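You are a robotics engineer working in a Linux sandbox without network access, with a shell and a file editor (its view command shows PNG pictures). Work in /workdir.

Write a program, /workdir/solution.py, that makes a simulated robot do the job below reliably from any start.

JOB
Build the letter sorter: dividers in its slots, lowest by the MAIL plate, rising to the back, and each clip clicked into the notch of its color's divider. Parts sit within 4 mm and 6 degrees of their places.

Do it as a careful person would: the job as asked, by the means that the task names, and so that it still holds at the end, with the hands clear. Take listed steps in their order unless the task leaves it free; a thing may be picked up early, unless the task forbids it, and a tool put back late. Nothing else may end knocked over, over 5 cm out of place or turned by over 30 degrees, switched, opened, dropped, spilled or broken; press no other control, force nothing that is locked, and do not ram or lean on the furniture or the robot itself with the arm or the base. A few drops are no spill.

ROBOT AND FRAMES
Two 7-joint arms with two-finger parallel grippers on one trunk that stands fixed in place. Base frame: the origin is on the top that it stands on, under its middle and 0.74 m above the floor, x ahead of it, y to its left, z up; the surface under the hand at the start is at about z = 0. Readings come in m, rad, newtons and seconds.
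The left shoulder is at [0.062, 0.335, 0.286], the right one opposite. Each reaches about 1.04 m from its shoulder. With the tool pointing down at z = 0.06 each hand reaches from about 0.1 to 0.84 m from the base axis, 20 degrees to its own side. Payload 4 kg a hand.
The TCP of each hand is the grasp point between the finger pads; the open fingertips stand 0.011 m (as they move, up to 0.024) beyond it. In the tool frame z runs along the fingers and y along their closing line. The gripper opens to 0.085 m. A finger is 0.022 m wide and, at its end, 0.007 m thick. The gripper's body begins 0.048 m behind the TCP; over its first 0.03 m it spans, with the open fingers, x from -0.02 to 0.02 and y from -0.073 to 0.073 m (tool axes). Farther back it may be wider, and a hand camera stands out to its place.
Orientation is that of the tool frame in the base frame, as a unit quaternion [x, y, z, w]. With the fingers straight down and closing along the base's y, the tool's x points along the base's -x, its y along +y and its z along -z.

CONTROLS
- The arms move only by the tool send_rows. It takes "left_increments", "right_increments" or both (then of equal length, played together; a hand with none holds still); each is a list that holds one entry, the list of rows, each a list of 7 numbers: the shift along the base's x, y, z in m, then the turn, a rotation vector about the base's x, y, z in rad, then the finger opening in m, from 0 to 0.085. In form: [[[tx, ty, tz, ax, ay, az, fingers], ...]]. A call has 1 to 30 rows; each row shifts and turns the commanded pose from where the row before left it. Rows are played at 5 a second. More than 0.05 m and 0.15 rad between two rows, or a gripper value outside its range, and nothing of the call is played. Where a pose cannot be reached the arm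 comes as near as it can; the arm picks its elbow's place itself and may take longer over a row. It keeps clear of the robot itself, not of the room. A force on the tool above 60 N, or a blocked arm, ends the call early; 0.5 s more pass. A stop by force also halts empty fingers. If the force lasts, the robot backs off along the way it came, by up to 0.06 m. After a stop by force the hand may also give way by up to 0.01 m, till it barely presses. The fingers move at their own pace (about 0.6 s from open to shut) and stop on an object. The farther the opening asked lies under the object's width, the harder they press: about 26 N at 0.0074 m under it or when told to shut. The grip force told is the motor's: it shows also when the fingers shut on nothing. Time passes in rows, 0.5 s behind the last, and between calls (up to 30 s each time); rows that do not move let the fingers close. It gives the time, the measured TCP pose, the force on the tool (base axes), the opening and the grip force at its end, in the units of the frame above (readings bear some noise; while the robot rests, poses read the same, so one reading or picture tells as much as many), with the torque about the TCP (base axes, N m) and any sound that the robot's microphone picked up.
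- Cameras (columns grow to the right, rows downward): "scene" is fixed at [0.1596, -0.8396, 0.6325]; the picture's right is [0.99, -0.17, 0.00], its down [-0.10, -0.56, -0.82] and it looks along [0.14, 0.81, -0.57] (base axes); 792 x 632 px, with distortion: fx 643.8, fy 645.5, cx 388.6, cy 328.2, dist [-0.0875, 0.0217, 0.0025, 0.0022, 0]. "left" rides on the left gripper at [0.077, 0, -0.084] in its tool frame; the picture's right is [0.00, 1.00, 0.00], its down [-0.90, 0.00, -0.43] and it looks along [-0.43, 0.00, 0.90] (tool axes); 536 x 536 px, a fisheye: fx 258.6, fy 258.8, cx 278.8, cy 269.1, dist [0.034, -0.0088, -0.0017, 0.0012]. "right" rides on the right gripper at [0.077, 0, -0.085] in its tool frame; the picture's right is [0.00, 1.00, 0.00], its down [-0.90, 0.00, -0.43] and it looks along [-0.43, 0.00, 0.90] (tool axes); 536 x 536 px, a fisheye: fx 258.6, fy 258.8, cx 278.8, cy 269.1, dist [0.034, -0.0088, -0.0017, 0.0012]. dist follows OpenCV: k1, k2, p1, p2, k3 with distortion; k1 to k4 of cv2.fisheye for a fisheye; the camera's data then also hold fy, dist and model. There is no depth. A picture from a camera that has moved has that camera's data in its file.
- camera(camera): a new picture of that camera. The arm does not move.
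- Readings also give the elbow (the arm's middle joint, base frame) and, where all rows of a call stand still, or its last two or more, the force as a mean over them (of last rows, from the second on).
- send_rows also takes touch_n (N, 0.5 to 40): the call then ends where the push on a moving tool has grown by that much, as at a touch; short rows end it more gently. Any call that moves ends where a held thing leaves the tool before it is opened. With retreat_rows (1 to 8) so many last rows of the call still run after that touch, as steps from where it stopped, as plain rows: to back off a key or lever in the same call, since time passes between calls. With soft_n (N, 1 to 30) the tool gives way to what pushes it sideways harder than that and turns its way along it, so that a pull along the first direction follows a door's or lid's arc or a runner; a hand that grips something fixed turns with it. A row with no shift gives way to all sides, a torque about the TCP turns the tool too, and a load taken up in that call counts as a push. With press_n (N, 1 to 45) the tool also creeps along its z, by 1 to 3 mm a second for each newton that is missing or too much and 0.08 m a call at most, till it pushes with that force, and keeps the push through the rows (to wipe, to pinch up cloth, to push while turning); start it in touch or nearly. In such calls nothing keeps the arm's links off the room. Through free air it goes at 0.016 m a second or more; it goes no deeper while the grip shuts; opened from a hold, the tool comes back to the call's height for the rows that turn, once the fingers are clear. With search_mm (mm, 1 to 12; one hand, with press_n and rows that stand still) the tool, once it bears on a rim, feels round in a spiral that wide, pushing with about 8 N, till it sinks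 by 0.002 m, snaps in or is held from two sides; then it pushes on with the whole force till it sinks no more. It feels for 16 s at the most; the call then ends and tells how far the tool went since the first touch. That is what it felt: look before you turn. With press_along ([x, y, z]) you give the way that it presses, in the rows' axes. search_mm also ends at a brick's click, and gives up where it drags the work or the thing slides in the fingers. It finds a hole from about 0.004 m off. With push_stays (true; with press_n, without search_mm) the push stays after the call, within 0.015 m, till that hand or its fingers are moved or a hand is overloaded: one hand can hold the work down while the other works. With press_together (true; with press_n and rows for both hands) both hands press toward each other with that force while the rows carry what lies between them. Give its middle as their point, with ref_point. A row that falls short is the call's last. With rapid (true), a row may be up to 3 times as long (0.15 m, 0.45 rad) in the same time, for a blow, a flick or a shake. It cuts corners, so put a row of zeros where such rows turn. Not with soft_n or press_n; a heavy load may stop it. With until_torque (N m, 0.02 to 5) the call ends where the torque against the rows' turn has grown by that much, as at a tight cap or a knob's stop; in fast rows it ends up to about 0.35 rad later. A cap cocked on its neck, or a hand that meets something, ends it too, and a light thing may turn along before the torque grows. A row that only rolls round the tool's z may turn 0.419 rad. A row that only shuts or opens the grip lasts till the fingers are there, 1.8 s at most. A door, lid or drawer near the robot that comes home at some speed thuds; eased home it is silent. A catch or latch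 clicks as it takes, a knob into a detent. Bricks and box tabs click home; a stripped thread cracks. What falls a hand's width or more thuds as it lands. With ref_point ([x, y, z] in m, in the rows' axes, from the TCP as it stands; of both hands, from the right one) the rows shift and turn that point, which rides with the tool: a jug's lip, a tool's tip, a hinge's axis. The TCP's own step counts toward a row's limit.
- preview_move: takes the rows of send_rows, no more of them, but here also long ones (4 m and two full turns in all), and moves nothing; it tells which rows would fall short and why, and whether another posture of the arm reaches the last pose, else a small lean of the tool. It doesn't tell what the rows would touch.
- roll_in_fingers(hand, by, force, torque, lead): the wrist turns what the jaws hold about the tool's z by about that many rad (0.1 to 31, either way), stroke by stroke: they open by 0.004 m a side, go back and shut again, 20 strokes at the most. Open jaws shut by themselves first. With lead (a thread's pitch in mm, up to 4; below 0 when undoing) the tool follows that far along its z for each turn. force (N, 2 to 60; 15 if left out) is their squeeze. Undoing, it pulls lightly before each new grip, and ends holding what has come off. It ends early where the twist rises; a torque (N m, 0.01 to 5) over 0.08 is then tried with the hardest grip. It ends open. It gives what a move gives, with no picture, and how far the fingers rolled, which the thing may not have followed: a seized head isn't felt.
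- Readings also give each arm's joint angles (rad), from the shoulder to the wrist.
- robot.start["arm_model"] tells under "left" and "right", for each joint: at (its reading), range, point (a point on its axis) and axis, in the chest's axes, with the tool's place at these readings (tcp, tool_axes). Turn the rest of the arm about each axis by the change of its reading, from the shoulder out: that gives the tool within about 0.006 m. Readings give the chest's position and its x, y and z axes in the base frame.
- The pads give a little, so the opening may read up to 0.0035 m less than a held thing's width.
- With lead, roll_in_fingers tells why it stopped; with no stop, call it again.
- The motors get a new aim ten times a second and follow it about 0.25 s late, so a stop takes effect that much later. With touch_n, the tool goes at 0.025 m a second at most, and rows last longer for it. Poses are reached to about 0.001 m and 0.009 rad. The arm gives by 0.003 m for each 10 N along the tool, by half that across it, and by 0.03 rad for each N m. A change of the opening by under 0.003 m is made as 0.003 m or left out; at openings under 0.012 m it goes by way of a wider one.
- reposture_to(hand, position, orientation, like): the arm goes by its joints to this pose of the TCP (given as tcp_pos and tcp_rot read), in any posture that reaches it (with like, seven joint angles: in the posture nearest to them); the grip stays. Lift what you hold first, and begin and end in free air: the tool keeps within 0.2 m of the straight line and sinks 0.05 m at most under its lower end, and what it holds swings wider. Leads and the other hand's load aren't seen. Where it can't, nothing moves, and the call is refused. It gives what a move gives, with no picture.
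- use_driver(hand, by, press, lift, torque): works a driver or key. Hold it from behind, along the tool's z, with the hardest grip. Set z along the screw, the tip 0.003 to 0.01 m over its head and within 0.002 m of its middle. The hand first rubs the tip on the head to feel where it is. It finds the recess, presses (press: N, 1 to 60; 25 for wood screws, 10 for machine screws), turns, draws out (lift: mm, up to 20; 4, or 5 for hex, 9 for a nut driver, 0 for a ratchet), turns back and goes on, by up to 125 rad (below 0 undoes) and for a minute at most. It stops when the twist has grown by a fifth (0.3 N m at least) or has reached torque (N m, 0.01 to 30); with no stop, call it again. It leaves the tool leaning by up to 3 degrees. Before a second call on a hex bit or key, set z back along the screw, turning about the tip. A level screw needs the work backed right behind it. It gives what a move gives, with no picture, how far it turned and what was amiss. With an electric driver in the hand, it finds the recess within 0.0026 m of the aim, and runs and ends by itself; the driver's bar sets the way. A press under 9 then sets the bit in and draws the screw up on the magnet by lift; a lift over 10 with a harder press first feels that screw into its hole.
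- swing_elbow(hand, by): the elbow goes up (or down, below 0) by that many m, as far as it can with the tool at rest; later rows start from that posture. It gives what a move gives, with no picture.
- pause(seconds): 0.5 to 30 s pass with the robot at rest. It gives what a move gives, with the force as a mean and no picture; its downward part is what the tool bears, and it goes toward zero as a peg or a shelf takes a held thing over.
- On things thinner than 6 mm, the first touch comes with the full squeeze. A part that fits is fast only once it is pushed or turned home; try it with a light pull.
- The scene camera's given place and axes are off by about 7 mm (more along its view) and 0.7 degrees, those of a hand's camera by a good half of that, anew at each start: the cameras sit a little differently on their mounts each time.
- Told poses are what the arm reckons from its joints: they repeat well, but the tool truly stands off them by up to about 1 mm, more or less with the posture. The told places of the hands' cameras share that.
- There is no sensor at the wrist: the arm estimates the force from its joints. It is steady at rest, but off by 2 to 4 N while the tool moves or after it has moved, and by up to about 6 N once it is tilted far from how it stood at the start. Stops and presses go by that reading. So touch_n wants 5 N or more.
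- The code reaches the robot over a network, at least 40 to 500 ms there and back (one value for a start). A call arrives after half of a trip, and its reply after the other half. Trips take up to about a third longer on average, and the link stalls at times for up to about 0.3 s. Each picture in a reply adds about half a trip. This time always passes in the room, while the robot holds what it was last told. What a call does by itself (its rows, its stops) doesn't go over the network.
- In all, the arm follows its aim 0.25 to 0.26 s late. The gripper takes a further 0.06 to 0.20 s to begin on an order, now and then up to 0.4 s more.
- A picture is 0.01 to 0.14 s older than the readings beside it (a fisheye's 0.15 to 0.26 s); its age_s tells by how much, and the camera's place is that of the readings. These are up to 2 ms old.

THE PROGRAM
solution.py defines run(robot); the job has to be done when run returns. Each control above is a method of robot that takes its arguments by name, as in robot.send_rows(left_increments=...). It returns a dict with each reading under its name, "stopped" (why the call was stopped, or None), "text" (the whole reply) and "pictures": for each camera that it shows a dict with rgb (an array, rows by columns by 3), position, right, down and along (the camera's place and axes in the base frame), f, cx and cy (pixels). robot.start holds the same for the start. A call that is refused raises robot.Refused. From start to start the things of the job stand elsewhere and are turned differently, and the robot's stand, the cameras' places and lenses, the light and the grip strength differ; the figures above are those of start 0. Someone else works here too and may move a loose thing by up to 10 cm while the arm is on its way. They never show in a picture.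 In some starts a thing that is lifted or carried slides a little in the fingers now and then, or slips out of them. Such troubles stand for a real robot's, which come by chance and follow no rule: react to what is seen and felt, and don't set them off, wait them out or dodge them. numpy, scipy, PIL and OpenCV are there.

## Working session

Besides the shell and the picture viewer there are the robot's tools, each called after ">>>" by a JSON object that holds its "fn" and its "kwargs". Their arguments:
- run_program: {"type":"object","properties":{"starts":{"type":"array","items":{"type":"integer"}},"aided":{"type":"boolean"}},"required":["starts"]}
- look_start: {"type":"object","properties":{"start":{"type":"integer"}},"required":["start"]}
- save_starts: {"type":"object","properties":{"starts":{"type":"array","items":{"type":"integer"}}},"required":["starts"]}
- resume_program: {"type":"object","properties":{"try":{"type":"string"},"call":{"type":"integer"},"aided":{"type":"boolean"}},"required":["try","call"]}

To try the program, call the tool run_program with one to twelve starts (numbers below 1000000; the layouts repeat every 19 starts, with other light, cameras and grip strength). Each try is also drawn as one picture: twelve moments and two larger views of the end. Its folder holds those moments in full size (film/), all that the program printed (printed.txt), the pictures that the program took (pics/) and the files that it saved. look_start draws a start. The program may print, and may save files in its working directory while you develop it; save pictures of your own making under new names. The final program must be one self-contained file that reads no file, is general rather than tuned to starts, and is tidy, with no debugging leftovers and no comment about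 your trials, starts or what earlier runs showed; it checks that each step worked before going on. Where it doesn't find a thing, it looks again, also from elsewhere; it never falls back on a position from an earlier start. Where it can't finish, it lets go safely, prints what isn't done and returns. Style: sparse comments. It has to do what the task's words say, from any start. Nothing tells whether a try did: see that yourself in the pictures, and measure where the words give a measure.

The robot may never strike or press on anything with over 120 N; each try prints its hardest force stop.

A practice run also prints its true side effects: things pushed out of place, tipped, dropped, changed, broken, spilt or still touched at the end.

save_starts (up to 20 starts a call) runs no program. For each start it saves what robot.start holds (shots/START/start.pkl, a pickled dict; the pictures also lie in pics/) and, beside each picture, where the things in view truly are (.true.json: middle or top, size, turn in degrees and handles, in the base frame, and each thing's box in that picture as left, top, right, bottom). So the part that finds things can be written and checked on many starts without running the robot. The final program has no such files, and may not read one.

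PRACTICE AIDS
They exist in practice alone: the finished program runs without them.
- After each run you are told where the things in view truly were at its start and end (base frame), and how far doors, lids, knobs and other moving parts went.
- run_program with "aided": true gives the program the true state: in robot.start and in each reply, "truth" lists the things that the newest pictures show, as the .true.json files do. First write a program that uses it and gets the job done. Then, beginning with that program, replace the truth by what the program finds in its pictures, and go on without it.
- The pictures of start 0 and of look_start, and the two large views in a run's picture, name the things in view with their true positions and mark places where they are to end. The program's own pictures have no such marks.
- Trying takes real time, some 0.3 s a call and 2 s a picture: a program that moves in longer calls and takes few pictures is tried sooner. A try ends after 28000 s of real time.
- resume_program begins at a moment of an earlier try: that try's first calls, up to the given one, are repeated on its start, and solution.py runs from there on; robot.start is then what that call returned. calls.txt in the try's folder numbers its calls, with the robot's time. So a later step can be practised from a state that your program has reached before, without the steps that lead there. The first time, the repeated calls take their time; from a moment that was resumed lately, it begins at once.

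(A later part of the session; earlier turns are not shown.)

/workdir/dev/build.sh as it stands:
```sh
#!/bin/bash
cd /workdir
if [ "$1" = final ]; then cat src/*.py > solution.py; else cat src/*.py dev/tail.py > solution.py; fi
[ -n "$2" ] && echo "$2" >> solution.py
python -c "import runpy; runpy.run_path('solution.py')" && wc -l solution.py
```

```bash
cd /workdir && cat src/5_hand.py src/6_grasps.py
```

```text
# ---------------------------------------------------------------- moving a hand

def ball_centers(poses, balls):
    return balls[:, :3] @ np.swapaxes(poses[..., :3, :3], -1, -2) + poses[..., None, :3, 3]


def bottom(poses, balls):
    """The height of the lowest point of the balls, for each tool pose."""
    return (ball_centers(poses, balls)[..., 2] - balls[:, 3]).min(-1)


class Hand:
    def __init__(self, name, cell):
        start = cell.robot.start
        self.name, self.cell, self.robot = name, cell, cell.robot
        self.arm = Arm(start["arm_model"][name], np.array(start["chest position"]))
        self.opening = OPEN
        self.held, self.hold, self.origin, self.span = None, None, None, None
        self.correction, self.snapped = np.eye(4), False
        self.mounts = [inverse(self.pose) @ camera_pose(start["pictures"][name])]
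        side = np.sign(self.arm.points[0, 1])
        homes = np.array([shift(0.42, 0.45 * side, 0.34) @ turn(Z, spin) @ DOWN for spin in range(0, 360, 45)])
        q, good = self.arm.solve(homes, self.arm.seeds(homes)[:, 2])
        self.home = q[np.where(good, self.arm.strain(q) + 0.1 * np.abs(q[:, 6]), np.inf).argmin()]

    def reading(self, key):
        return self.cell.reply[f"{self.name}_{key}"]

    @property
    def other(self):
        return next(hand for hand in self.cell.hands if hand is not self)

    @property
    def q(self):
        return np.array(self.reading("joint angles"))

    @property
    def width(self):
        return self.reading("gripper_width")

    @property
    def pose(self):
        return frame(Rotation.from_quat(self.reading("tcp_rot")).as_matrix(), self.reading("tcp_pos"))

    @property
    def mount(self):
        return squared(np.mean(self.mounts, 0))

    def nudge(self, motion):
        """Correct the camera's place, by a motion about the spot at which it was calibrated."""
        pivot = inverse(self.mount) @ shift(0, 0, FOCUS)
        self.correction = pivot @ motion @ inverse(pivot) @ self.correction

    def load(self):
        return self.held.balls(self.hold) if self.held else np.zeros((0, 4))

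    def arm_balls(self, q=None):
        links = self.arm.link_centers(self.arm.forward(self.q if q is None else q)[0])[0]
        return np.vstack([self.arm.pedestal, np.c_[links, self.arm.radii]])

    def body(self, parked=False):
        """Balls that the other arm keeps away from."""
        q, pose = (self.home, self.arm.forward(self.home)[2][0]) if parked else (self.q, self.pose)
        return np.vstack([self.arm_balls(q), placed(pose, np.vstack([HULL, self.load()]) + (0, 0, 0, 0.02))])

    def room(self, q, tool, other):
        """The least spare room in each posture, beyond the margins kept from the robot itself and the wall."""
        points, _, poses = self.arm.forward(q)
        links, radii = self.arm.link_centers(points), self.arm.radii
        fixed = np.vstack([TRUNK, other])
        own = np.vstack([fixed, self.arm.pedestal])
        tips = ball_centers(poses, tool)
        shaft = ball_centers(poses, np.array([(0, 0, -back, 0) for back in (0.04, 0.1, 0.16)]))
        upper_arm = np.linalg.norm(tips[:, :, None] - links[:, None, 4:12], axis=-1) - tool[:, 3, None]
        return np.min([ball_gaps(tips, tool[:, 3], own) - 0.01, upper_arm.min((1, 2)) - 0.075,
                       ball_gaps(shaft, np.zeros(3), self.other.arm.pedestal) - 0.075,
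                       ball_gaps(links[:, 4:-9], radii[4:-9], fixed) - 0.022,
                       ball_gaps(links[:, -9:], radii[-9:], own) - 0.024,
                       (links[:, 8:-5, 2] - radii[8:-5]).min(1) - 0.14,
                       (SIDE_ROOM - links[..., 1] - radii).min(1), (SIDE_ROOM - tips[..., 1] - tool[:, 3]).min(1)], 0)

    def postures(self, poses, other, lift=0.0, near=None):
        """For each pose the best posture above it, clear of the desk's things if it can be, and its cost."""
        seeds = self.arm.seeds(poses)
        count = seeds.shape[1]
        targets = np.repeat(poses, count, 0)
        rises = np.maximum(SAFE_HEIGHT - bottom(targets, HULL), lift)
        q, good = self.arm.solve(targets, seeds.reshape(-1, 7))
        cost, alive = np.where(good, 0.0, np.inf), np.flatnonzero(good)
        for share in (0, 0.25, 0.5, 0.75, 1):
            if not len(alive):
                break
            raised = targets[alive]
            raised[:, 2, 3] += share * rises[alive]
            moved, good = self.arm.solve(raised, q[alive], 6)
            strain = self.arm.strain(moved)
            good &= (np.abs(moved - q[alive]).max(1) < 0.7) & np.isfinite(strain) & (self.room(moved, HULL, other) > 0)
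            cost[alive[~good]] += np.inf if share <= 0.5 else 2.5 - 2 * share
            alive = alive[good]
            q[alive], cost[alive] = moved[good], np.maximum(cost[alive], strain[good])
        if near is not None:
            cost += 0.12 * np.abs(q - near).max(1)
        best = cost.reshape(-1, count).argmin(1) + count * np.arange(len(poses))
        return q[best], cost[best]

    def passable(self, a, b, tool, other):
        """Whether the straight joint move keeps off the robot and, but near its ends, above all on the desk."""
        q = np.linspace(a, b, 4 + int(np.abs(b - a).max() / 0.06))
        poses = self.arm.forward(q)[2]
        path = poses[:, :3, 3]
        if np.linalg.norm(path - np.linspace(path[0], path[-1], len(q)), axis=1).max() > 0.17:
            return False
        if path[:, 2].min() < min(path[0, 2], path[-1, 2]) - 0.04:
            return False
        room = self.room(q, tool, other)
        if (room < min(0, room[0], room[-1]) - 0.002).any():
            return False
        low = bottom(poses, tool)
        needed = [low[end] - 0.004 + 0.3 * np.linalg.norm(path[:, :2] - path[end, :2], axis=1) for end in (0, -1)]
        gaps = (self.cell.gaps(ball_centers(poses, tool)) - tool[:, 3]).min(1)
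        return bool((low >= np.minimum(SAFE_HEIGHT - 0.006, np.min(needed, 0))).all()
                    and (gaps >= min(0.008, gaps[0], gaps[-1]) - 0.002).all())

    def routes(self, goal):
        """Chains of postures to the goal whose straight joint moves touch nothing, shortest first."""
        tool, other, start = np.vstack([HULL, self.load()]), self.other.body(), self.q
        if self.passable(start, goal, tool, other):
            yield [goal]
        seeds, poses = [], []
        for share in (0, 0.5, 1):
            q = start + share * (goal - start)
            pose = self.arm.forward(q)[2][0]
            x, y, z = pose[:3, 3]
            for place in ((x, y, z + 0.06), (x, y, max(z, 0.33)), (x + 0.08, 0.85 * y, max(z, 0.3)),
                          (0.4, 0.7 * y, 0.32), (0.4, 0.5 * (y + self.arm.points[0, 1]), 0.38)):
                seeds.append(q)
                poses.append(frame(pose[:3, :3], place))
        vias, good = self.arm.solve(np.array(poses), seeds)
        vias = vias[good & np.isfinite(self.arm.strain(vias)) & (self.room(vias, tool, other) > 0)]
        nodes, known = [start, goal, self.home, *vias], {}
        inner = range(2, len(nodes))
        chains = [(0, *middle, 1) for size in (1, 2) for middle in itertools.permutations(inner, size)]
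        chains.sort(key=lambda chain: sum(np.abs(nodes[a] - nodes[b]).max() + 0.3 for a, b in zip(chain, chain[1:])))
        for chain in chains:
            for leg in zip(chain, chain[1:]):
                if leg not in known:
                    known[leg] = self.passable(nodes[leg[0]], nodes[leg[1]], tool, other)
                if not known[leg]:
                    break
            else:
                yield [nodes[k] for k in chain[1:]]

    def travel(self, goal):
        """Go to a posture through free air; False where there is no way."""
        for _ in range(3):
            for route in itertools.islice(self.routes(goal), 5):
                done = len(list(itertools.takewhile(self.reposture, route)))
                if done == len(route):
                    return True
                if done:
                    break
            else:
                return False
        return False

    def park(self):
        return np.abs(self.q - self.home).max() < 0.3 or self.travel(self.home)

    def reposture(self, q):
        pose = self.arm.forward(q)[2][0]
        try:
            self.cell.reply = self.robot.reposture_to(
                hand=self.name, position=pose[:3, 3].tolist(), like=q.tolist(),
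                orientation=Rotation.from_matrix(pose[:3, :3]).as_quat().tolist())
        except self.robot.Refused:
            return False
        if self.cell.reply["stopped"]:
            raise Trouble(f"the {self.name} arm was stopped: {self.cell.reply['stopped']}")
        self.check_grip()
        return True

    def rows(self, move, spin=(0, 0, 0), step=0.015):
        count = int(np.ceil(max(np.linalg.norm(move) / step, np.linalg.norm(spin) / 0.1, 1)))
        return [[*(np.r_[move, spin] / count).tolist(), float(self.opening)]] * count

    def rows_to(self, pose, step=0.015):
        now = self.pose
        return self.rows(pose[:3, 3] - now[:3, 3], rotation_between(now, pose), step)

    def send(self, rows, **options):
        """Play rows; returns why they were stopped, if they were."""
        for first in range(0, len(rows), 30):
            self.cell.reply = self.robot.send_rows(**{f"{self.name}_increments": [rows[first:first + 30]]}, **options)
            self.snapped |= "snap" in self.cell.reply["text"]
            self.check_grip()
            if self.cell.reply["stopped"]:
                return self.cell.reply["stopped"]
        return None

    def can_reach(self, pose):
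        preview = self.robot.preview_move(**{f"{self.name}_increments": [self.rows_to(pose)[:30]]})
        return "fall short" not in preview["text"]

    def approach(self, pose):
        """Move to a pose where nothing should be in the way, ready to stop at a touch."""
        for _ in range(2):
            if not self.send(self.rows_to(pose), touch_n=8) or distance(self.pose, pose) < 0.002:
                return
        raise Trouble(f"the {self.name} hand met something on its way")

    def settle(self, pose, point=(0, 0, 0)):
        """Take up what is left of the way to a pose, as judged at a point of the tool's frame."""
        for _ in range(3):
            miss = carry(self.pose, point) - carry(pose, point)
            if np.linalg.norm(miss) < 0.0005 and np.linalg.norm(rotation_between(self.pose, pose)) < 0.005:
                return
            self.send(self.rows_to(pose))

    def feel_down(self, depth):
        """Sink straight down till something is touched; returns how far the hand went."""
        height = self.pose[2, 3]
        self.send(self.rows(-depth * Z, step=0.003), touch_n=6)
        return height - self.pose[2, 3]

    def search(self, force):
        """Feel around on a rim for the way down; returns how far the hand sank."""
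        height = self.pose[2, 3]
        self.send(self.rows((0, 0, 0)) * 2, press_n=force, press_along=[0, 0, -1], search_mm=4)
        return height - self.pose[2, 3]

    def press(self, forces):
        """Push straight down, harder each time, till a snap is heard."""
        for force in forces:
            if not self.snapped:
                self.send(self.rows((0, 0, 0)) * 8, press_n=force, press_along=[0, 0, -1])

    def hover(self, poses, lift=0.0):
        """Go above the handiest of the tool poses."""
        if not self.other.park():
            raise Trouble(f"the {self.other.name} arm is in the way")
        q, cost = self.postures(np.array(poses), self.other.body(), lift, near=self.q)
        if not any(np.isfinite(cost[k]) and self.travel(q[k]) for k in np.argsort(cost)):
            raise Trouble(f"the {self.name} hand finds no way to its goal")

    def lift(self, height):
        self.send(self.rows(height * Z))

    def rise(self):
        """Go straight up till the hand and its load are above all on the desk, as far as the arm reaches."""
        needed = SAFE_HEIGHT - bottom(self.pose, np.vstack([HULL, self.load()]))
        q, reached = self.q[None], 0
        for height in np.linspace(0, needed, 9)[1:] if needed > 0.002 else ():
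            q, good = self.arm.solve((shift(0, 0, height) @ self.pose)[None], q, 8)
            if not good[0] or q[0, 3] < 0.3:
                break
            reached = height
        if reached:
            self.lift(reached)

    def set_opening(self, opening):
        if opening != self.opening:
            self.opening = opening
            self.send(self.rows((0, 0, 0)) * 2)

    def grip(self, part, span):
        self.set_opening(0.0)
        if not -0.0025 < self.width - span < 0.0012:
            self.set_opening(span + 0.012)
            raise Trouble(f"the fingers did not close on the {part.name}")
        hold = inverse(self.pose) @ part.pose
        self.hold = twist(np.r_[0, 0, 0, np.cross(hold[:3, :3] @ hold[1, :3].round(), Y)]) @ hold
        self.hold[1, 3] = 0
        self.held, self.origin, self.span = part, self.pose, span

    def check_grip(self):
        if self.held and self.width < self.span - 0.003:
            part, self.held = self.held, None
            raise Trouble(f"the {part.name} slipped out of the fingers")

    def release(self, margin):
        self.held.put(self.pose @ self.hold)
        self.held = None
        self.set_opening(self.span + margin)

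    def picture(self):
        self.cell.reply = self.robot.pause(seconds=0.5)
        self.check_grip()
        picture = self.robot.camera(camera=self.name)["pictures"][self.name]
        self.mounts.append(inverse(self.pose) @ camera_pose(picture))
        view = View(picture, self)
        if self.held:
            self.held.put(view.tool @ self.hold)
        return view

    def look(self, eye, points, spins=range(0, 360, 30)):
        """Bring the camera to `eye` so that it shows the points, and take a picture; None if it can't."""
        self.set_opening(OPEN)
        eye, mount, tool = np.asarray(eye, float), self.mount, gripper_balls(OPEN)
        sight = unit(np.mean(points, 0) - eye)
        lean = np.degrees(np.arccos(-sight[2]))
        poses, costs = [], []
        for spin, share in itertools.product(spins, (0, 0.3, 0.6, 0.9)):
            pose = turn(unit(np.cross(-Z, sight)), share * lean) @ turn(Z, spin) @ DOWN
            pose[:3, 3] = eye - pose[:3, :3] @ mount[:3, 3]
            local = carry(inverse(pose), points)
            rays = unit(carry(inverse(mount), local))
            hidden = np.maximum(np.clip((0.7 - rays[:, 2]) / 0.2, 0, 1), behind_balls(mount[:3, 3], local, tool))
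            if hidden.mean() < 0.4 and bottom(pose, HULL) > SAFE_HEIGHT - 0.03:
                poses.append(pose)
                costs.append(5 * hidden.mean() + share * lean / 200)
        if not poses:
            return None
        q, cost = self.postures(np.array(poses), self.other.body(), near=self.q)
        cost += costs
        for k in np.argsort(cost)[:3]:
            if np.isfinite(cost[k]) and self.travel(q[k]):
                return self.picture()
        return None


# ---------------------------------------------------------------- choosing grasps

Grasp = namedtuple("Grasp", "pose span cost")
Plan = namedtuple("Plan", "cost hand grasp hover goal")


def pinch(tip, spin, tilt, span, cost, rest=np.eye(4)):
    """A grasp from above with the fingertips' middle at `tip`; `rest` is the part's turn from a level frame."""
    pose = shift(tip) @ turn(Z, spin) @ turn(Y, tilt) @ DOWN @ shift(0, 0, -fingertip(span))
    return Grasp(inverse(rest) @ pose, span, cost)


def corner_drop(tilt):
    """How far a tilted finger's lower corner hangs below the middle of its tip."""
    return FINGER_WIDTH / 2 * abs(np.sin(np.radians(tilt)))


LYING = turn(X, 90)
DIVIDER_GRASPS = [pinch((along, 0, -depth), spin, tilt, DIVIDER_THICKNESS, 14 * abs(along) + abs(tilt) / 60 + extra)
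                  for along in (0, -0.034, 0.034, -0.05, 0.05, -0.066, 0.066) for spin in (0, 180)
                  for tilt in (0, -12, 12, -24, 24, -36, 36) for depth, extra in ((0.029, 0), (0.021, 0.2))]
TOP_GRASPS = [pinch((0, 0, -0.001), spin, tilt, CLIP_SIZE[1], abs(tilt) / 25)
              for spin in (0, 180) for tilt in (0, -10, 10, -20, 20)]
PUSHES = [pinch((0, 0, CLIP_SIZE[2] / 2), spin, 0, 0.0, 0) for spin in (0, 180)]
# Taken by its ends with the hand leaning to the closed side, a lying clip can be set upright by a quarter turn.
UPRIGHT_GRASPS = [pinch((0, 0.009 - corner_drop(90 - tilt), corner_drop(tilt) - 0.005), 90 * side, -tilt * side,
                        CLIP_SIZE[0], 0, LYING) for side in (-1, 1) for tilt in (38, 45, 52)]


def shifting_grasps(stands):
    rest, width, height = (np.eye(4), *CLIP_SIZE[1:]) if stands else (LYING, *CLIP_SIZE[:0:-1])
    return [pinch((0, 0, corner_drop(tilt) + 0.003 - height / 2), spin, tilt, CLIP_SIZE[0] if spin % 180 else width,
                  abs(tilt) / 100, rest) for spin in range(0, 360, 90) for tilt in (0, -15, 15, -30, 30)]


class Planner:
    """Weighs the ways to take a part and bring it somewhere."""

    def __init__(self, cell, part):
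        self.cell, self.part = cell, part

    def crowding(self, tools, opening, but):
        """A cost for how near the gripper comes to other things as it sinks to each pose."""
        balls = gripper_balls(opening)
        centers = ball_centers(tools, balls)
        cost = 25 * np.clip(0.035 - bottom(tools, HULL[HULL[:, 2] < -0.08]), 0, None)
        parts, clutter = np.full((2, len(tools)), np.inf)
        for height in (0, 0.01, 0.02, 0.035, 0.05, 0.07, 0.09, 0.11):
            parts = np.minimum(parts, (self.cell.part_gaps(centers + height * Z, but) - balls[:, 3]).min(1))
            clutter = np.minimum(clutter, (self.cell.clutter.gaps(centers + height * Z) - balls[:, 3]).min(1))
        cost += 120 * np.clip(0.008 - parts, 0, None) + 100 * np.clip(0.018 - clutter, 0, None)
        return np.where((parts > 0.0005) & (clutter > -0.008) & (bottom(tools, balls) > 0.0005), cost, np.inf)

    def costs(self, poses, grasps, but=()):
        """The cost and the posture above for each hand, pose of the part and grasp."""
        tools = np.array(poses)[:, None] @ np.array([grasp.pose for grasp in grasps])
        spans = np.array([grasp.span for grasp in grasps])
        crowding = np.zeros(tools.shape[:2])
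        for span in set(spans):
            chosen = tools[:, spans == span].reshape(-1, 4, 4)
            crowding[:, spans == span] = self.crowding(chosen, span + SPARE, [self.part, *but]).reshape(len(poses), -1)
        free = np.isfinite(crowding)
        cost, hovers = np.full((2, *free.shape), np.inf), np.zeros((2, *free.shape, 7))
        lift = SAFE_HEIGHT - (poses[0][2, 3] + self.part.middle[2] - self.part.size[2] / 2)
        for k, hand in enumerate(self.cell.hands if free.any() else ()):
            hovers[k, free], cost[k, free] = hand.postures(tools[free], hand.other.body(parked=True), lift)
        return cost + crowding, hovers

    def plans(self, grasps, goals, onward=0.0, but=()):
        """The plans, cheapest first; `onward` is what it costs to go on from each goal."""
        take, hovers = self.costs([self.part.pose], grasps, but)
        usable = np.flatnonzero(np.isfinite(take[:, 0]).any(0))
        worthy = np.flatnonzero(np.isfinite(onward + np.zeros(len(goals))))
        if not len(usable) or not len(worthy):
            return []
        total = self.costs(goals[worthy], [grasps[k] for k in usable], but)[0] + take[:, :, usable]
        total += (onward + np.zeros(len(goals)))[worthy, None]
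        plans = [Plan(total[h, :, column].min() + grasps[k].cost, hand, grasps[k], hovers[h, 0, k],
                      goals[worthy[total[h, :, column].argmin()]])
                 for h, hand in enumerate(self.cell.hands) for column, k in enumerate(usable)]
        return sorted((plan for plan in plans if np.isfinite(plan.cost)), key=lambda plan: plan.cost)

    def readiness(self, poses, grasps):
        return (self.costs(poses, grasps)[0] + [grasp.cost for grasp in grasps]).min((0, 2))

    def spots(self, stands, count):
        rest = shift(0, 0, CLIP_SIZE[2] / 2) if stands else shift(0, 0, CLIP_SIZE[1] / 2) @ LYING
        others = [part for part in self.cell.parts() if part is not self.part]
        return np.array([shift(*spot, 0) @ turn(Z, yaw) @ rest for yaw in range(0, 360, 30)
                         for spot in self.cell.clutter.spots(self.part.pose[:3, 3], others, count)])

    def clip_plans(self, divider):
        """A standing clip goes to its divider and a lying one upright, unless it had better be shifted first."""
        clip = self.part
        for count in (5, 16):
            goals = self.spots(True, count)
            if clip.stands:
                plans = self.plans(TOP_GRASPS, clip.seats(divider), but=[divider])
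            else:
                plans = self.plans(UPRIGHT_GRASPS, goals, self.readiness(goals, TOP_GRASPS)) if len(goals) else []
            if len(goals) and (not plans or plans[0].cost > 2):
                goals = self.spots(clip.stands, count)
                onward = 2 + self.readiness(goals, TOP_GRASPS if clip.stands else UPRIGHT_GRASPS)
                plans += self.plans(shifting_grasps(clip.stands), goals, onward)
            if plans:
                break
        return sorted(plans, key=lambda plan: plan.cost)
```

```bash
cd /workdir && cat src/7_job.py
```

```text
# ---------------------------------------------------------------- the job

SURVEY_EYES = {"right": ((0.45, -0.42), (0.25, -0.42), (0.3, -0.25), (0.45, -0.14), (0.19, -0.1)),
               "left": ((0.45, 0.42), (0.27, 0.38), (0.45, 0.16), (0.2, 0.1))}
SURVEY_DETOURS = ((0, 0), (0.02, 0.04), (-0.02, -0.04), (0.04, -0.03), (-0.03, 0.03))
CALIBRATION_EYES = (((0, -0.08), 90), ((-0.07, 0), 0), ((0.02, 0.11), 270), ((0.07, 0), 180))
SIDESTEPS = (0, 0, 0.0015, -0.0015, 0)
ROUNDS = 14


class Cell:
    """The robot, what it knows of the desk, and the steps of the job."""

    def __init__(self, robot):
        self.robot, self.reply = robot, robot.start
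        self.hands = [Hand("right", self), Hand("left", self)]
        self.base, self.front, self.clutter = Base(shift(0, 0, 0)), None, None
        self.dividers, self.clips = [], {}

    def parts(self):
        return [part for part in (self.base, *self.dividers, *self.clips.values()) if part]

    def part_gaps(self, points, but=()):
        return box_gaps([part.box() for part in self.parts() if part not in but], points)

    def gaps(self, points):
        gaps = self.part_gaps(points, [part for hand in self.hands if hand.held for part in hand.held.family()])
        return np.minimum(gaps, self.clutter.gaps(points)) if self.clutter else gaps

    def undone(self):
        """What the last survey and the steps since have left to do."""
        seated = {divider.color: divider for divider in self.base.carried}
        clipped = {color for color, divider in seated.items() if any(c.is_home(divider) for c in divider.carried)}
        return ([f"the {color} divider is not in its slot" for color in COLORS if color not in seated]
                + [f"the {color} clip is not clicked on" for color in COLORS if color not in clipped])

    # ------------------------------------------------------------ looking

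    def overview(self, hand, eyes, detour):
        views = []
        for x, y in np.add(eyes, SURVEY_DETOURS[detour % len(SURVEY_DETOURS)]):
            patch = [(across, y + along, 0.03) for across in (0.16, 0.28, 0.4) for along in (-0.2, -0.07, 0.07, 0.2)]
            views.append(hand.look((x, y, 0.35), patch))
        hand.park()
        return [view for view in views if view]

    def survey(self, detour):
        """Look over the desk, check what is built and find the parts that are still loose."""
        self.hands[1].park()
        views = [view for hand in self.hands for view in self.overview(hand, SURVEY_EYES[hand.name], detour)]
        if self.front is None:
            self.calibrate(views)
        base = self.base
        find_sorter(views, base, self.front)
        self.check_dividers(views)
        self.dividers = sorted(base.carried + find_dividers(views, base), key=lambda divider: divider.height)
        self.check_clips(views)
        for color in COLORS:
            self.clips[color] = self.clips.get(color) or find_clip(views, color, self.parts())
        self.clutter = Clutter(views, self.parts())

    def check_dividers(self, views):
        """Keep in the base those dividers that the views show in their slots."""
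        base = self.base
        for divider in sorted(self.dividers, key=lambda divider: divider not in base.carried):
            placed_there = divider in base.carried
            divider.put(divider.seat(base))
            share = fit(views, [divider], base.family(), {divider: leeway((0.5, 1.5, 0.1), (0.3, 0, 0.4))}, 6)[0]
            if placed_there:
                base.carried.remove(divider)
            if divider.is_home(base) and share > (FOUND if placed_there else 0.6):
                base.carried.append(divider)

    def check_clips(self, views):
        """Note the clips that the views show on their dividers."""
        self.clips = {}
        for divider in self.base.carried:
            clip = Clip(divider.color, np.eye(4))
            clip.put(clip.seat(divider) @ shift(0, 0, 0.002))
            share = fit(views, [clip], self.base.family(), {clip: leeway((3, 1, 4), (1, 3, 1))}, 6)[0]
            divider.carried = [clip] if share > 0.5 else []
            self.clips.update({divider.color: clip for clip in divider.carried})

    def calibrate(self, survey_views):
        """Find how each camera really sits on its hand, and which side of the base bears the MAIL plate."""
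        base, votes = self.base, 0
        find_sorter(survey_views, base, -X, 0.1)
        slots = carry(base.pose, [(x, y, BASE_SIZE[2]) for x in (-0.06, 0, 0.06) for y in SLOT_PLACES])
        for hand in self.hands:
            views = [hand.look(carry(base.pose, (*eye, 0.245)), slots, heading(base.pose) + spin + np.r_[-30, 0, 30])
                     for eye, spin in CALIBRATION_EYES]
            views = [view for view in views if view]
            hand.park()
            hand.correction = np.eye(4)
            free = {base: leeway((10, 10, 0.2), (0, 0, 5)), hand: leeway(5, 0.5)}
            base.put(level(base.pose, 0))
            fit(views, [base], [], free, 16)
            share = fit(views, [base], [], free | {view: leeway(0.3, 0.05) for view in views}, 4, ["slot"])[0]
            if len(views) < 2 or share < 0.7:
                raise Trouble("the base could not be measured")
            votes += sum(plate_vote(view, base.pose) - plate_vote(view, base.pose @ turn(Z, 180)) for view in views)
        if abs(votes) < 0.2:
            raise Trouble("the MAIL plate is not to be seen")
        self.front = -np.sign(votes) * base.pose[:3, 1]

    def locate(self, hand, part, room):
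        if fit([hand.picture()], [part], self.parts(), {part: room}, 14)[0] < FOUND:
            raise Trouble(f"the {part.name} is not where it was")

    def locate_sorter(self, views):
        """Match the sorter to the working hand's view, which comes first; other views may give a little."""
        free = {self.base: leeway((8, 8, 0.7), (0, 0, 3))} | {view: leeway(1, 0.15) for view in views[1:]}
        members = [self.base, *self.base.carried]
        for divider in self.base.carried:
            divider.put(divider.seat(self.base))
        fit(views, members, self.parts(), free, 12)
        free.update({divider: leeway((0.5, 0.5, 0.1), (0.5, 0, 0.3)) for divider in self.base.carried})
        if np.mean(fit(views, members, self.parts(), free, 5)) < FOUND:
            raise Lost("the sorter is not where it was")

    def locate_held(self, hand, views, slide):
        """Find how the part sits in the fingers, where it may have slid or swung.

        It lies flat between the pads, so what it seems to do across them is an error of the camera."""
        part, tool, correction = hand.held, views[0].tool, hand.correction
        free = {part: leeway((slide, 0, slide), (0, 10, 0)), hand: leeway(0, (0.4, 0, 0.4))}
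        grip, results = shift(0, 0, 0.012), []
        for down, swing in ((0, 0), (slide, 0), (0, 10), (0, -10), (slide, 20), (slide, -20), (2 * slide, 0)):
            part.put(tool @ grip @ shift(0, 0, down / 1000) @ turn(Y, swing) @ inverse(grip) @ hand.hold)
            hand.correction = correction
            results.append((fit(views, [part], self.parts(), free, 14)[0], inverse(tool) @ part.pose, hand.correction))
            if results[-1][0] > 0.65:
                break
        share, *found = max(results, key=lambda result: result[0])
        hand.hold, hand.correction = found if share > FOUND else (hand.hold, correction)
        part.put(tool @ hand.hold)
        if share <= FOUND:
            raise Trouble(f"the {part.name} is not to be seen in the fingers")

    def measure_up(self, hand, views, slide):
        self.locate_sorter(views)
        self.locate_held(hand, views, slide)
        self.locate_sorter(views)

    def side_view(self, hand, part):
        """The free hand's view of a held part and of the slot below it."""
        base = self.base.pose
        away = np.sign(base[0, 1])
        beside = np.sign(base[1, 0] * hand.arm.points[0, 1])
        points = np.vstack([part.corners(), carry(base, [(x, 0, BASE_SIZE[2]) for x in (-0.07, 0.07)])])
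        for along, out, up in ((0.04, 0.2, 0.19), (0.1, 0.21, 0.2), (0.05, 0.26, 0.22), (0.14, 0.26, 0.24)):
            view = hand.look(carry(base, (beside * along, away * out, up)), points)
            if view:
                return view
        raise Trouble(f"the {hand.name} hand finds no place to watch from")

    # ------------------------------------------------------------ handling

    def pick(self, part, plans, room):
        """Take a part by the first plan that works out, and lift it clear."""
        for plan in plans[:6]:
            hand = plan.hand
            hand.set_opening(plan.grasp.span + SPARE)
            if hand.other.park() and hand.travel(plan.hover):
                self.locate(hand, part, room)
                if hand.can_reach(part.pose @ plan.grasp.pose):
                    break
        else:
            raise Trouble(f"no hand can take the {part.name}")
        clear = part.corners()[:, 2].max() + 0.008 - bottom(part.pose @ plan.grasp.pose, gripper_balls(hand.opening))
        hand.approach(shift(0, 0, clear) @ part.pose @ plan.grasp.pose)
        self.locate(hand, part, room)
        hand.settle(shift(0, 0, clear) @ part.pose @ plan.grasp.pose)
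        hand.approach(part.pose @ plan.grasp.pose)
        hand.settle(part.pose @ plan.grasp.pose)
        hand.grip(part, plan.grasp.span)
        hand.rise()
        return plan

    def set_down(self, hand, goal):
        """Put the held part on the desk, or back where it came from, with the tool at the goal."""
        hand.hover([goal], SAFE_HEIGHT - bottom(goal, hand.load()))
        hand.approach(shift(0, 0, 0.03) @ goal)
        hand.settle(shift(0, 0, 0.03) @ goal)
        hand.feel_down(0.04)
        hand.release(SPARE)
        hand.rise()

    def over_seat(self, hand, carrier, aside, height):
        """The tool pose that puts the held part over its seat."""
        hand.held.put(hand.pose @ hand.hold)
        return shift(aside * self.base.pose[:3, 1] + height * Z) @ hand.held.seat(carrier) @ inverse(hand.hold)

    def bring(self, hand, carrier):
        """Carry the held part above its seat; a sorter that was moved meanwhile is looked for anew."""
        for detour in range(3):
            seats = hand.held.seats(carrier)
            hand.hover(seats @ inverse(hand.hold), SAFE_HEIGHT - bottom(seats[0] @ inverse(hand.hold), hand.load()))
            try:
                return self.locate_sorter([hand.picture()])
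            except Lost:
                hand.park()
                self.follow_sorter(hand.other, detour)
        raise Trouble("the sorter is not to be found again")

    def follow_sorter(self, hand, detour):
        x, y = self.base.pose[:2, 3]
        views = self.overview(hand, [(x + 0.22, y - 0.08), (x + 0.22, y + 0.08), (x + 0.05, y), (x - 0.03, y)], detour)
        find_sorter(views, self.base, self.front)

    def seat_divider(self, divider):
        plans = Planner(self, divider).plans(DIVIDER_GRASPS, divider.seats(self.base))
        hand = self.pick(divider, plans, leeway((2, 8, 0.5), (0.2, 0.2, 4))).hand
        self.bring(hand, self.base)
        side = None
        for aside in SIDESTEPS:
            hand.approach(self.over_seat(hand, self.base, 0.022, TONGUE_HEIGHT + 0.02))
            side = hand.other.picture() if side else self.side_view(hand.other, divider)
            self.measure_up(hand, [hand.picture(), side], 10)
            hand.approach(self.over_seat(hand, self.base, aside, TONGUE_HEIGHT + 0.006))
            hand.settle(self.over_seat(hand, self.base, aside, TONGUE_HEIGHT + 0.0025),
                        carry(hand.hold, (0, 0, -divider.height)))
            sunk = hand.feel_down(TONGUE_HEIGHT + 0.008)
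            if sunk < TONGUE_HEIGHT - 0.001:
                sunk += hand.search(8)
            if sunk > TONGUE_HEIGHT - 0.001 and self.is_in_slot(hand, side):
                break
            hand.lift(sunk + 0.012)
        else:
            raise Trouble(f"the {divider.name} does not go into its slot")
        hand.release(0.01)
        hand.other.park()
        hand.rise()
        divider.put(divider.seat(self.base))
        self.base.carried.append(divider)

    def is_in_slot(self, hand, last_view):
        view, divider = hand.other.picture(), hand.held
        view.offset = last_view.offset
        divider.put(hand.pose @ hand.hold)
        share = fit([view], [divider], self.parts(), {divider: leeway((5, 0, 5), (0, 5, 0))}, 14)[0]
        tongue = carry(inverse(self.base.pose) @ divider.pose, [(x, 0, -divider.height) for x in (-0.06, 0.06)])
        return share > FOUND and tongue[:, 2].max() < BASE_SIZE[2] - TONGUE_HEIGHT + 0.005

    def mount_clip(self, clip, divider):
        for _ in range(5):
            room = on_desk(clip)
            plan = self.pick(clip, Planner(self, clip).clip_plans(divider), room)
            if clip in divider.carried:
                divider.carried.remove(clip)
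            if plan.goal[2, 3] > BASE_SIZE[2]:
                return self.click_on(plan.hand, clip, divider)
            self.set_down(plan.hand, plan.goal @ inverse(plan.hand.hold))
            clip.put(plan.goal)
        raise Trouble(f"the {clip.name} does not come upright")

    def click_on(self, hand, clip, divider):
        sleeve = NOTCH_DEPTH + CHANNEL_DEPTH
        self.bring(hand, divider)
        hand.snapped = False
        for aside in SIDESTEPS:
            hand.approach(self.over_seat(hand, divider, 0, sleeve + 0.01))
            self.measure_up(hand, [hand.picture()], 4)
            hand.settle(self.over_seat(hand, divider, aside, sleeve + 0.002))
            if hand.feel_down(sleeve + 0.003) > CHANNEL_DEPTH - 0.003:
                break
            hand.lift(0.008)
        else:
            raise Trouble(f"the {clip.name} does not go onto its divider")
        hand.press((17, 23))
        if not hand.snapped:
            hand.search(23)
        hand.release(0.006)
        hand.rise()
        divider.carried.append(clip)
        if not hand.snapped:
            raise Trouble(f"the {clip.name} did not click")
        clip.put(clip.seat(divider))

    def push_home(self, clip, divider):
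        """Push with shut fingers on a clip that sits over its notch but has not clicked."""
        hand = self.hands[0]
        hand.set_opening(0.0)
        hand.hover([clip.pose @ push.pose for push in PUSHES])
        self.locate_sorter([hand.picture()])
        goal = max((level(clip.pose, clip.pose[2, 3] + 0.005) @ push.pose for push in PUSHES),
                   key=lambda pose: pose[:3, 0] @ hand.pose[:3, 0])
        hand.approach(goal)
        hand.settle(goal)
        hand.snapped = False
        hand.feel_down(0.012)
        hand.press((18, 27, 36))
        hand.rise()

    def back_off(self):
        """Put down what is held and bring both hands clear."""
        for hand in sorted(self.hands, key=lambda hand: hand.held is not None):
            try:
                hand.rise()
                if hand.held:
                    self.set_down(hand, hand.origin)
                hand.park()
            except Trouble as trouble:
                print(f"While backing off: {trouble}.")

    def work(self):
        """Do what the last survey leaves to do; the clips wait till a survey shows all dividers in place."""
        if len(self.dividers) < len(COLORS):
            raise Trouble("not all dividers are to be seen")
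        loose = [divider for divider in self.dividers if divider not in self.base.carried]
        for divider in loose:
            self.seat_divider(divider)
        for divider in () if loose else self.dividers:
            clip = self.clips[divider.color]
            if not clip:
                raise Trouble(f"the {divider.color} clip is not to be seen")
            if clip not in divider.carried or np.linalg.norm((clip.pose - clip.seat(divider))[:2, 3]) > 0.0025:
                self.mount_clip(clip, divider)
            elif not clip.is_home(divider):
                self.push_home(clip, divider)


def run(robot):
    cell = Cell(robot)
    for detour in range(ROUNDS):
        try:
            cell.survey(detour)
            if not cell.undone():
                print("The letter sorter is built.")
                return
            cell.work()
        except Trouble as trouble:
            print(f"Looking again: {trouble}.")
        cell.back_off()
    print("Not done: " + ("; ".join(cell.undone()) or "the last check") + ".")
```

```bash
cd /workdir && cat dev/tail.py dev/brief.sh dev/rep.py dev/mkres.py && dev/build.sh dev "ROUNDS=4"; nproc
```

```text
# ---- development logging
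import pickle, time, traceback, os
np.set_printoptions(precision=2, suppress=True, linewidth=200)
LOG = []
import builtins
TRACE = open('trace.txt', 'w') if os.path.basename(os.getcwd()) != 'workdir' else None
def print(*a):
    if a and isinstance(a[0], str) and a[0][:1].isalpha(): builtins.print(*a)
    builtins.print(*a, file=TRACE, flush=True)
def six(p): return np.r_[p[:3,3]*1000,np.degrees(Rotation.from_matrix(p[:3,:3]).as_rotvec())]
_vi = View.__init__
def _view_init(self, picture, hand):
    _vi(self, picture, hand); self.n = len(LOG)
    LOG.append(dict(pic={k: v for k, v in picture.items() if k != 'rgb'}, hand=hand.name, reply={k: v for k, v in hand.cell.reply.items() if k not in ('pictures','text','truth')}, corr=hand.correction.copy(), mounts=list(hand.mounts)))
View.__init__ = _view_init
FITS = []
def state(p): return (type(p).__name__, getattr(p,'color',None), getattr(p,'height',None), p.pose.copy(), [c.name for c in p.carried])
_fit = fit
QUIET = [0]
def fit(views, parts, scene, free, reach=10, paints=None):
    before = [p.pose.copy() for p in parts]
    rec = dict(views=[v.n for v in views], parts=[state(p) for p in parts], scene=[state(p) for p in scene], corr={v.hand.name: v.hand.correction.copy() for v in views})
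    r = _fit(views, parts, scene, free, reach, paints)
    if not QUIET[0]:
        rec['after'] = [state(p) for p in parts]; rec['offsets']=[v.offset.copy() for v in views]; FITS.append(rec)
        print('      fit#%d' % (len(FITS)-1), [v.n for v in views], '; '.join('%s %.2f %s' % (p.name, s, np.round(six(inverse(b) @ p.pose),1).tolist()) for p, s, b in zip(parts, r, before)))
    return r
def wrap(cls, name, quiet=False, show=None):
    f = getattr(cls, name)
    def g(self, *a, **k):
        cell = self if isinstance(self, Cell) else self.cell
        t0, c0 = cell.reply['t'], time.process_time()
        if show is None: print('%6.0f %s %s' % (t0, name, ' '.join(getattr(x, 'name', '') for x in a if hasattr(x, 'name'))))
        QUIET[0] += quiet
        try: r = f(self, *a, **k)
        finally: QUIET[0] -= quiet
        if show: show(self, a, r, time.process_time() - c0)
        return r
    setattr(cls, name, g)
def show_calibrate(c, a, r, cpu): print('%6.0f calibrated views..%d' % (c.reply['t'], len(LOG)-1), [np.round(six(h.correction),2).tolist() for h in c.hands], c.front)
wrap(Cell, 'calibrate', False, show_calibrate)
def show_survey(c, a, r, cpu):
    print('%6.0f surveyed cpu %.0f views..%d' % (c.reply['t'], cpu, len(LOG)-1), 'corr', [np.round(six(h.correction),1).tolist() for h in c.hands])
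    for p in c.parts(): print('       ', p.name, getattr(p,'height',''), np.round(p.pose[:3,3]*1000,1), 'yaw %.1f' % heading(p.pose), 'up', p.pose[2,:3], [x.name for x in p.carried])
def show_plans(s, a, r, cpu):
    print('       plans %d cpu %.1f' % (len(r), cpu), [(round(float(p.cost),2), p.hand.name, np.round(six(p.grasp.pose)[:3]).tolist(), round(float(np.degrees(np.arccos(-(s.part.pose@p.grasp.pose)[2,2])))), np.round(p.goal[:3,3],2).tolist()) for p in r[:1]])
def off_seat(h):
    if not h.held: return ''
    p=h.held; c=h.cell; carrier=c.base if isinstance(p,Divider) else next((d for d in c.base.carried if d.color==p.color),None)
    if carrier is None: return ''
    pose=h.pose@h.hold; seat=max(p.seats(carrier),key=lambda s:s[:3,0]@pose[:3,0])
    if distance(pose,seat)>0.04: return ''
    low=(0,0,-p.height) if isinstance(p,Divider) else (0,0,-0.0125)
    return 'off '+str(np.round((carry(pose,low)-carry(seat,low))@c.base.pose[:3,:3]*1000,1).tolist())
def show_feel(h, a, r, cpu): print('       feel %.1f of %.1f' % (r*1000, a[0]*1000), off_seat(h), 'snap' if h.snapped else '')
def show_search(h, a, r, cpu): print('       search %.1f' % (r*1000), off_seat(h), 'snap' if h.snapped else '', (h.cell.reply['stopped'] or '')[30:150])
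def show_in(c, a, r, cpu): print('       in slot', r)
def show_held(c, a, r, cpu): print('       held', np.round(six(a[0].hold),1).tolist(), 'corr', np.round(six(a[0].correction),2).tolist())
wrap(Hand,'search',False,show_search); wrap(Cell,'is_in_slot',False,show_in); wrap(Cell,'locate_held',False,show_held)
_cg = Hand.check_grip
def check_grip(self):
    if self.held and self.width < self.span - 0.003:
        print('       SLIP at %.1f' % self.cell.reply['t'], self.held.name, 'tcp', np.round(self.pose[:3,3]*1000), 'from', np.round(self.origin[:3,3]*1000), self.cell.reply['stopped'], [l for l in self.cell.reply['text'].split('\n') if 'heard' in l])
    _cg(self)
Hand.check_grip = check_grip
def show_settle(h, a, r, cpu): print('       settle', np.round(six(inverse(a[0]) @ h.pose),1).tolist())
def show_look(h, a, r, cpu):
    if r is None: print('       no look', h.name, np.round(a[0],2))
def show_press(h, a, r, cpu): print('       press', h.snapped, off_seat(h), h.reading('wrist_force'))
def show_grip(h, a, r, cpu): print('       grip', h.name, h.width, h.reading('gripper_force'), h.reading('wrist_force'))
def show_travel(h, a, r, cpu):
    if not r: print('       no travel', h.name, np.round(h.q,2), np.round(a[0],2))
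def show_reposture(h, a, r, cpu):
    if not r: print('       refused', h.name, np.round(a[0],2))
    elif np.abs(h.q-a[0]).max()>0.15: print('       other posture', h.name, np.round(a[0],2), h.q)
def show_reach(h, a, r, cpu):
    if not r: print('       cannot reach')
for n in ('seat_divider','mount_clip','click_on','push_home','set_down','back_off','follow_sorter','bring'): wrap(Cell, n)
wrap(Cell, 'survey', True, show_survey)
wrap(Planner, 'plans', False, show_plans)
for n, s in dict(feel_down=show_feel, settle=show_settle, look=show_look, press=show_press, grip=show_grip, travel=show_travel, reposture=show_reposture, can_reach=show_reach).items(): wrap(Hand, n, False, s)
_run = run
def run(robot):
    try: _run(robot)
    except Exception:
        print(traceback.format_exc()); raise
    finally:
        pickle.dump(dict(start={k: v for k, v in robot.start.items() if k != 'text'}, views=LOG, fits=FITS), open('log.pkl', 'wb'))
        print('cpu', time.process_time())
#!/bin/bash
# brief trace of a run
grep -v "fit#\|settle\|other posture" /workdir/runs/$1/trace.txt | cut -c1-${2:-170}
exec(open('/workdir/dev/off.py').read())
class Log:
    def __init__(s, run):
        s.dir = run if os.path.isdir(run) else glob.glob('/workdir/runs/%s' % run)[0]
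        s.D = D = pickle.load(open(s.dir + '/log.pkl', 'rb'))
        s.robot = FakeRobot(); s.robot.start = D['start']
        s.cell = Cell(s.robot); s.H = {h.name: h for h in s.cell.hands}; s.cache = {}
        s.files = [f for f in sorted(glob.glob(s.dir + '/pics/*.png')) if not os.path.basename(f).startswith('000')]
    def view(s, n, corr=True):
        v = s.D['views'][n]; h = s.H[v['hand']]
        s.cell.reply = v['reply']; h.mounts = list(v['mounts'])
        if corr: h.correction = v['corr'].copy()
        if n not in s.cache:
            pic = dict(v['pic'])
            if 'rgb' not in pic: pic['rgb'] = cv2.imread(s.files[v.get('k', n)])[..., ::-1]
            s.cache[n] = View(pic, h); s.cache[n].n = n
        return s.cache[n]
    def make(s, states):
        out = []
        for kind, color, height, pose, carried in states:
            p = Base(pose.copy()) if kind == 'Base' else Divider(color, height, pose.copy()) if kind == 'Divider' else Clip(color, pose.copy())
            p.names = carried; out.append(p)
        by = {p.name: p for p in out}
        for p in out:
            for n in p.names:
                if n in by: p.carried.append(by[n])
        return by
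    def fit(s, k, after=True):
        F = s.D['fits'][k]; V = [s.view(n) for n in F['views']]
        for v, o in zip(V, F['offsets']): v.offset = o.copy() if after else np.eye(4); v.hand.correction = F['corr'][v.hand.name].copy()
        names = [p for p in s.make(F['parts'])]
        allst = {n: st for n, st in zip(s.make(F['scene']), F['scene'])}
        allst.update(zip(names, F['after'] if after else F['parts']))
        by = s.make(list(allst.values()))
        return V, [by[n] for n in names], list(by.values())
    def show(s, ks, out, zoom=3, size=600, cols=3):
        ims = []
        for k in ks:
            V, P, S = s.fit(k)
            for v in V:
                im = np.ascontiguousarray(draw(v, P, S, zoom, size)); cv2.putText(im, 'fit %d view %d' % (k, v.n), (5, 20), 0, 0.6, (255, 0, 0), 2); ims.append(im)
        save(ims, out, cols)
def save(ims, out, cols=3):
    h, w = max(i.shape[0] for i in ims), max(i.shape[1] for i in ims)
    ims = [np.pad(i, ((0, h - i.shape[0]), (0, w - i.shape[1]), (0, 0))) for i in ims]
    ims += [np.zeros_like(ims[0])] * (-len(ims) % cols)
    cv2.imwrite('/workdir/tmp/' + out, np.vstack([np.hstack(ims[i:i + cols]) for i in range(0, len(ims), cols)])[..., ::-1])
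def surveyed(L, first, last, k):
    """cell with the scene of fit k and a survey made of views first..last"""
    c=L.cell; V0,P,S=L.fit(k); by={p.name:p for p in S}
    c.base=by['base']; c.front=-c.base.pose[:3,1]; c.dividers=sorted([p for p in S if isinstance(p,Divider)],key=lambda d:d.height)
    c.clips={p.color:p for p in S if isinstance(p,Clip)}
    V=[L.view(n) for n in range(first,last+1)]
    for h in c.hands: h.correction=L.D['views'][-1 if L.D['views'][-1]['hand']==h.name else max(i for i,v in enumerate(L.D['views']) if v['hand']==h.name)]['corr'].copy()
    return c,V
def clutter_image(c):
    C=c.clutter; im=np.zeros((*C.heights.shape,3),np.uint8)
    im[...,0]=np.clip(C.heights*1700,0,255); im[...,1]=np.clip(C.bare*4000,0,200); im[...,2]=(C.heights>0)*90
    im=cv2.resize(im,None,fx=3,fy=3,interpolation=cv2.INTER_NEAREST)
    for p in c.parts():
        cv2.polylines(im,[cv2.convexHull(((p.corners()[:,:2]-Grid.LOW)/0.005*3+1)[:,::-1].astype(np.int32))],True,(255,255,255),1)
    return np.ascontiguousarray(im[::-1,::-1])
# usage: mkres.py RUN FIT HAND|- body.py   -> solution.py that restores the state of that fit
import sys, base64, subprocess
exec(open('/workdir/dev/rep.py').read())
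L=Log(sys.argv[1]); V,P,S=L.fit(int(sys.argv[2]))
st=dict(L.D['start']); st['pictures']={n:{k:v for k,v in p.items() if k!='rgb'} for n,p in st['pictures'].items()}
last={v['hand']:v for v in L.D['views'][:max(v.n for v in V)+1]}
state=dict(start=st,parts=[(type(p).__name__,getattr(p,'color',None),getattr(p,'height',None),p.pose.tolist(),[c.name for c in p.carried]) for p in S],
  corr={n:v['corr'].tolist() for n,v in last.items()},mounts={n:np.array(v['mounts']).tolist() for n,v in last.items()},
  held=None if sys.argv[3]=='-' else (sys.argv[3],P[0].name,(inverse(V[0].tool)@P[0].pose).tolist()))
def plain(x):
    if isinstance(x,dict): return {k:plain(v) for k,v in x.items()}
    if isinstance(x,(list,tuple,np.ndarray)): return [plain(v) for v in x]
    return x.item() if hasattr(x,'item') else x
code='\nSTATE=%r\n'%plain(state)+'''
def restore(robot):
    robot.start=STATE['start']; c=Cell(robot); c.reply=robot.pause(seconds=0.5); by={}
    for kind,color,height,pose,carried in STATE['parts']:
        pose=np.array(pose); p=Base(pose) if kind=='Base' else Divider(color,height,pose) if kind=='Divider' else Clip(color,pose); p.names=carried; by[p.name]=p
    for p in by.values(): p.carried=[by[n] for n in p.names]
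    c.base=by['base']; c.front=-c.base.pose[:3,1]; c.dividers=sorted([p for p in by.values() if isinstance(p,Divider)],key=lambda d:d.height); c.clips={p.color:p for p in by.values() if isinstance(p,Clip)}
    for h in c.hands:
        h.correction=np.array(STATE['corr'][h.name]); h.mounts=list(np.array(STATE['mounts'][h.name])); h.opening=OPEN if h.width>0.08 else h.width
        if STATE['held'] and STATE['held'][0]==h.name:
            h.held=by[STATE['held'][1]]; h.hold=np.array(STATE['held'][2]); h.opening=0.0; h.span=h.width; h.origin=h.pose
    return c
'''
src=''.join(open(f).read() for f in sorted(glob.glob('/workdir/src/*.py')))+open('/workdir/dev/tail.py').read()
open('/workdir/solution.py','w').write(src+code+open(sys.argv[4]).read())
1620 solution.py
2
```

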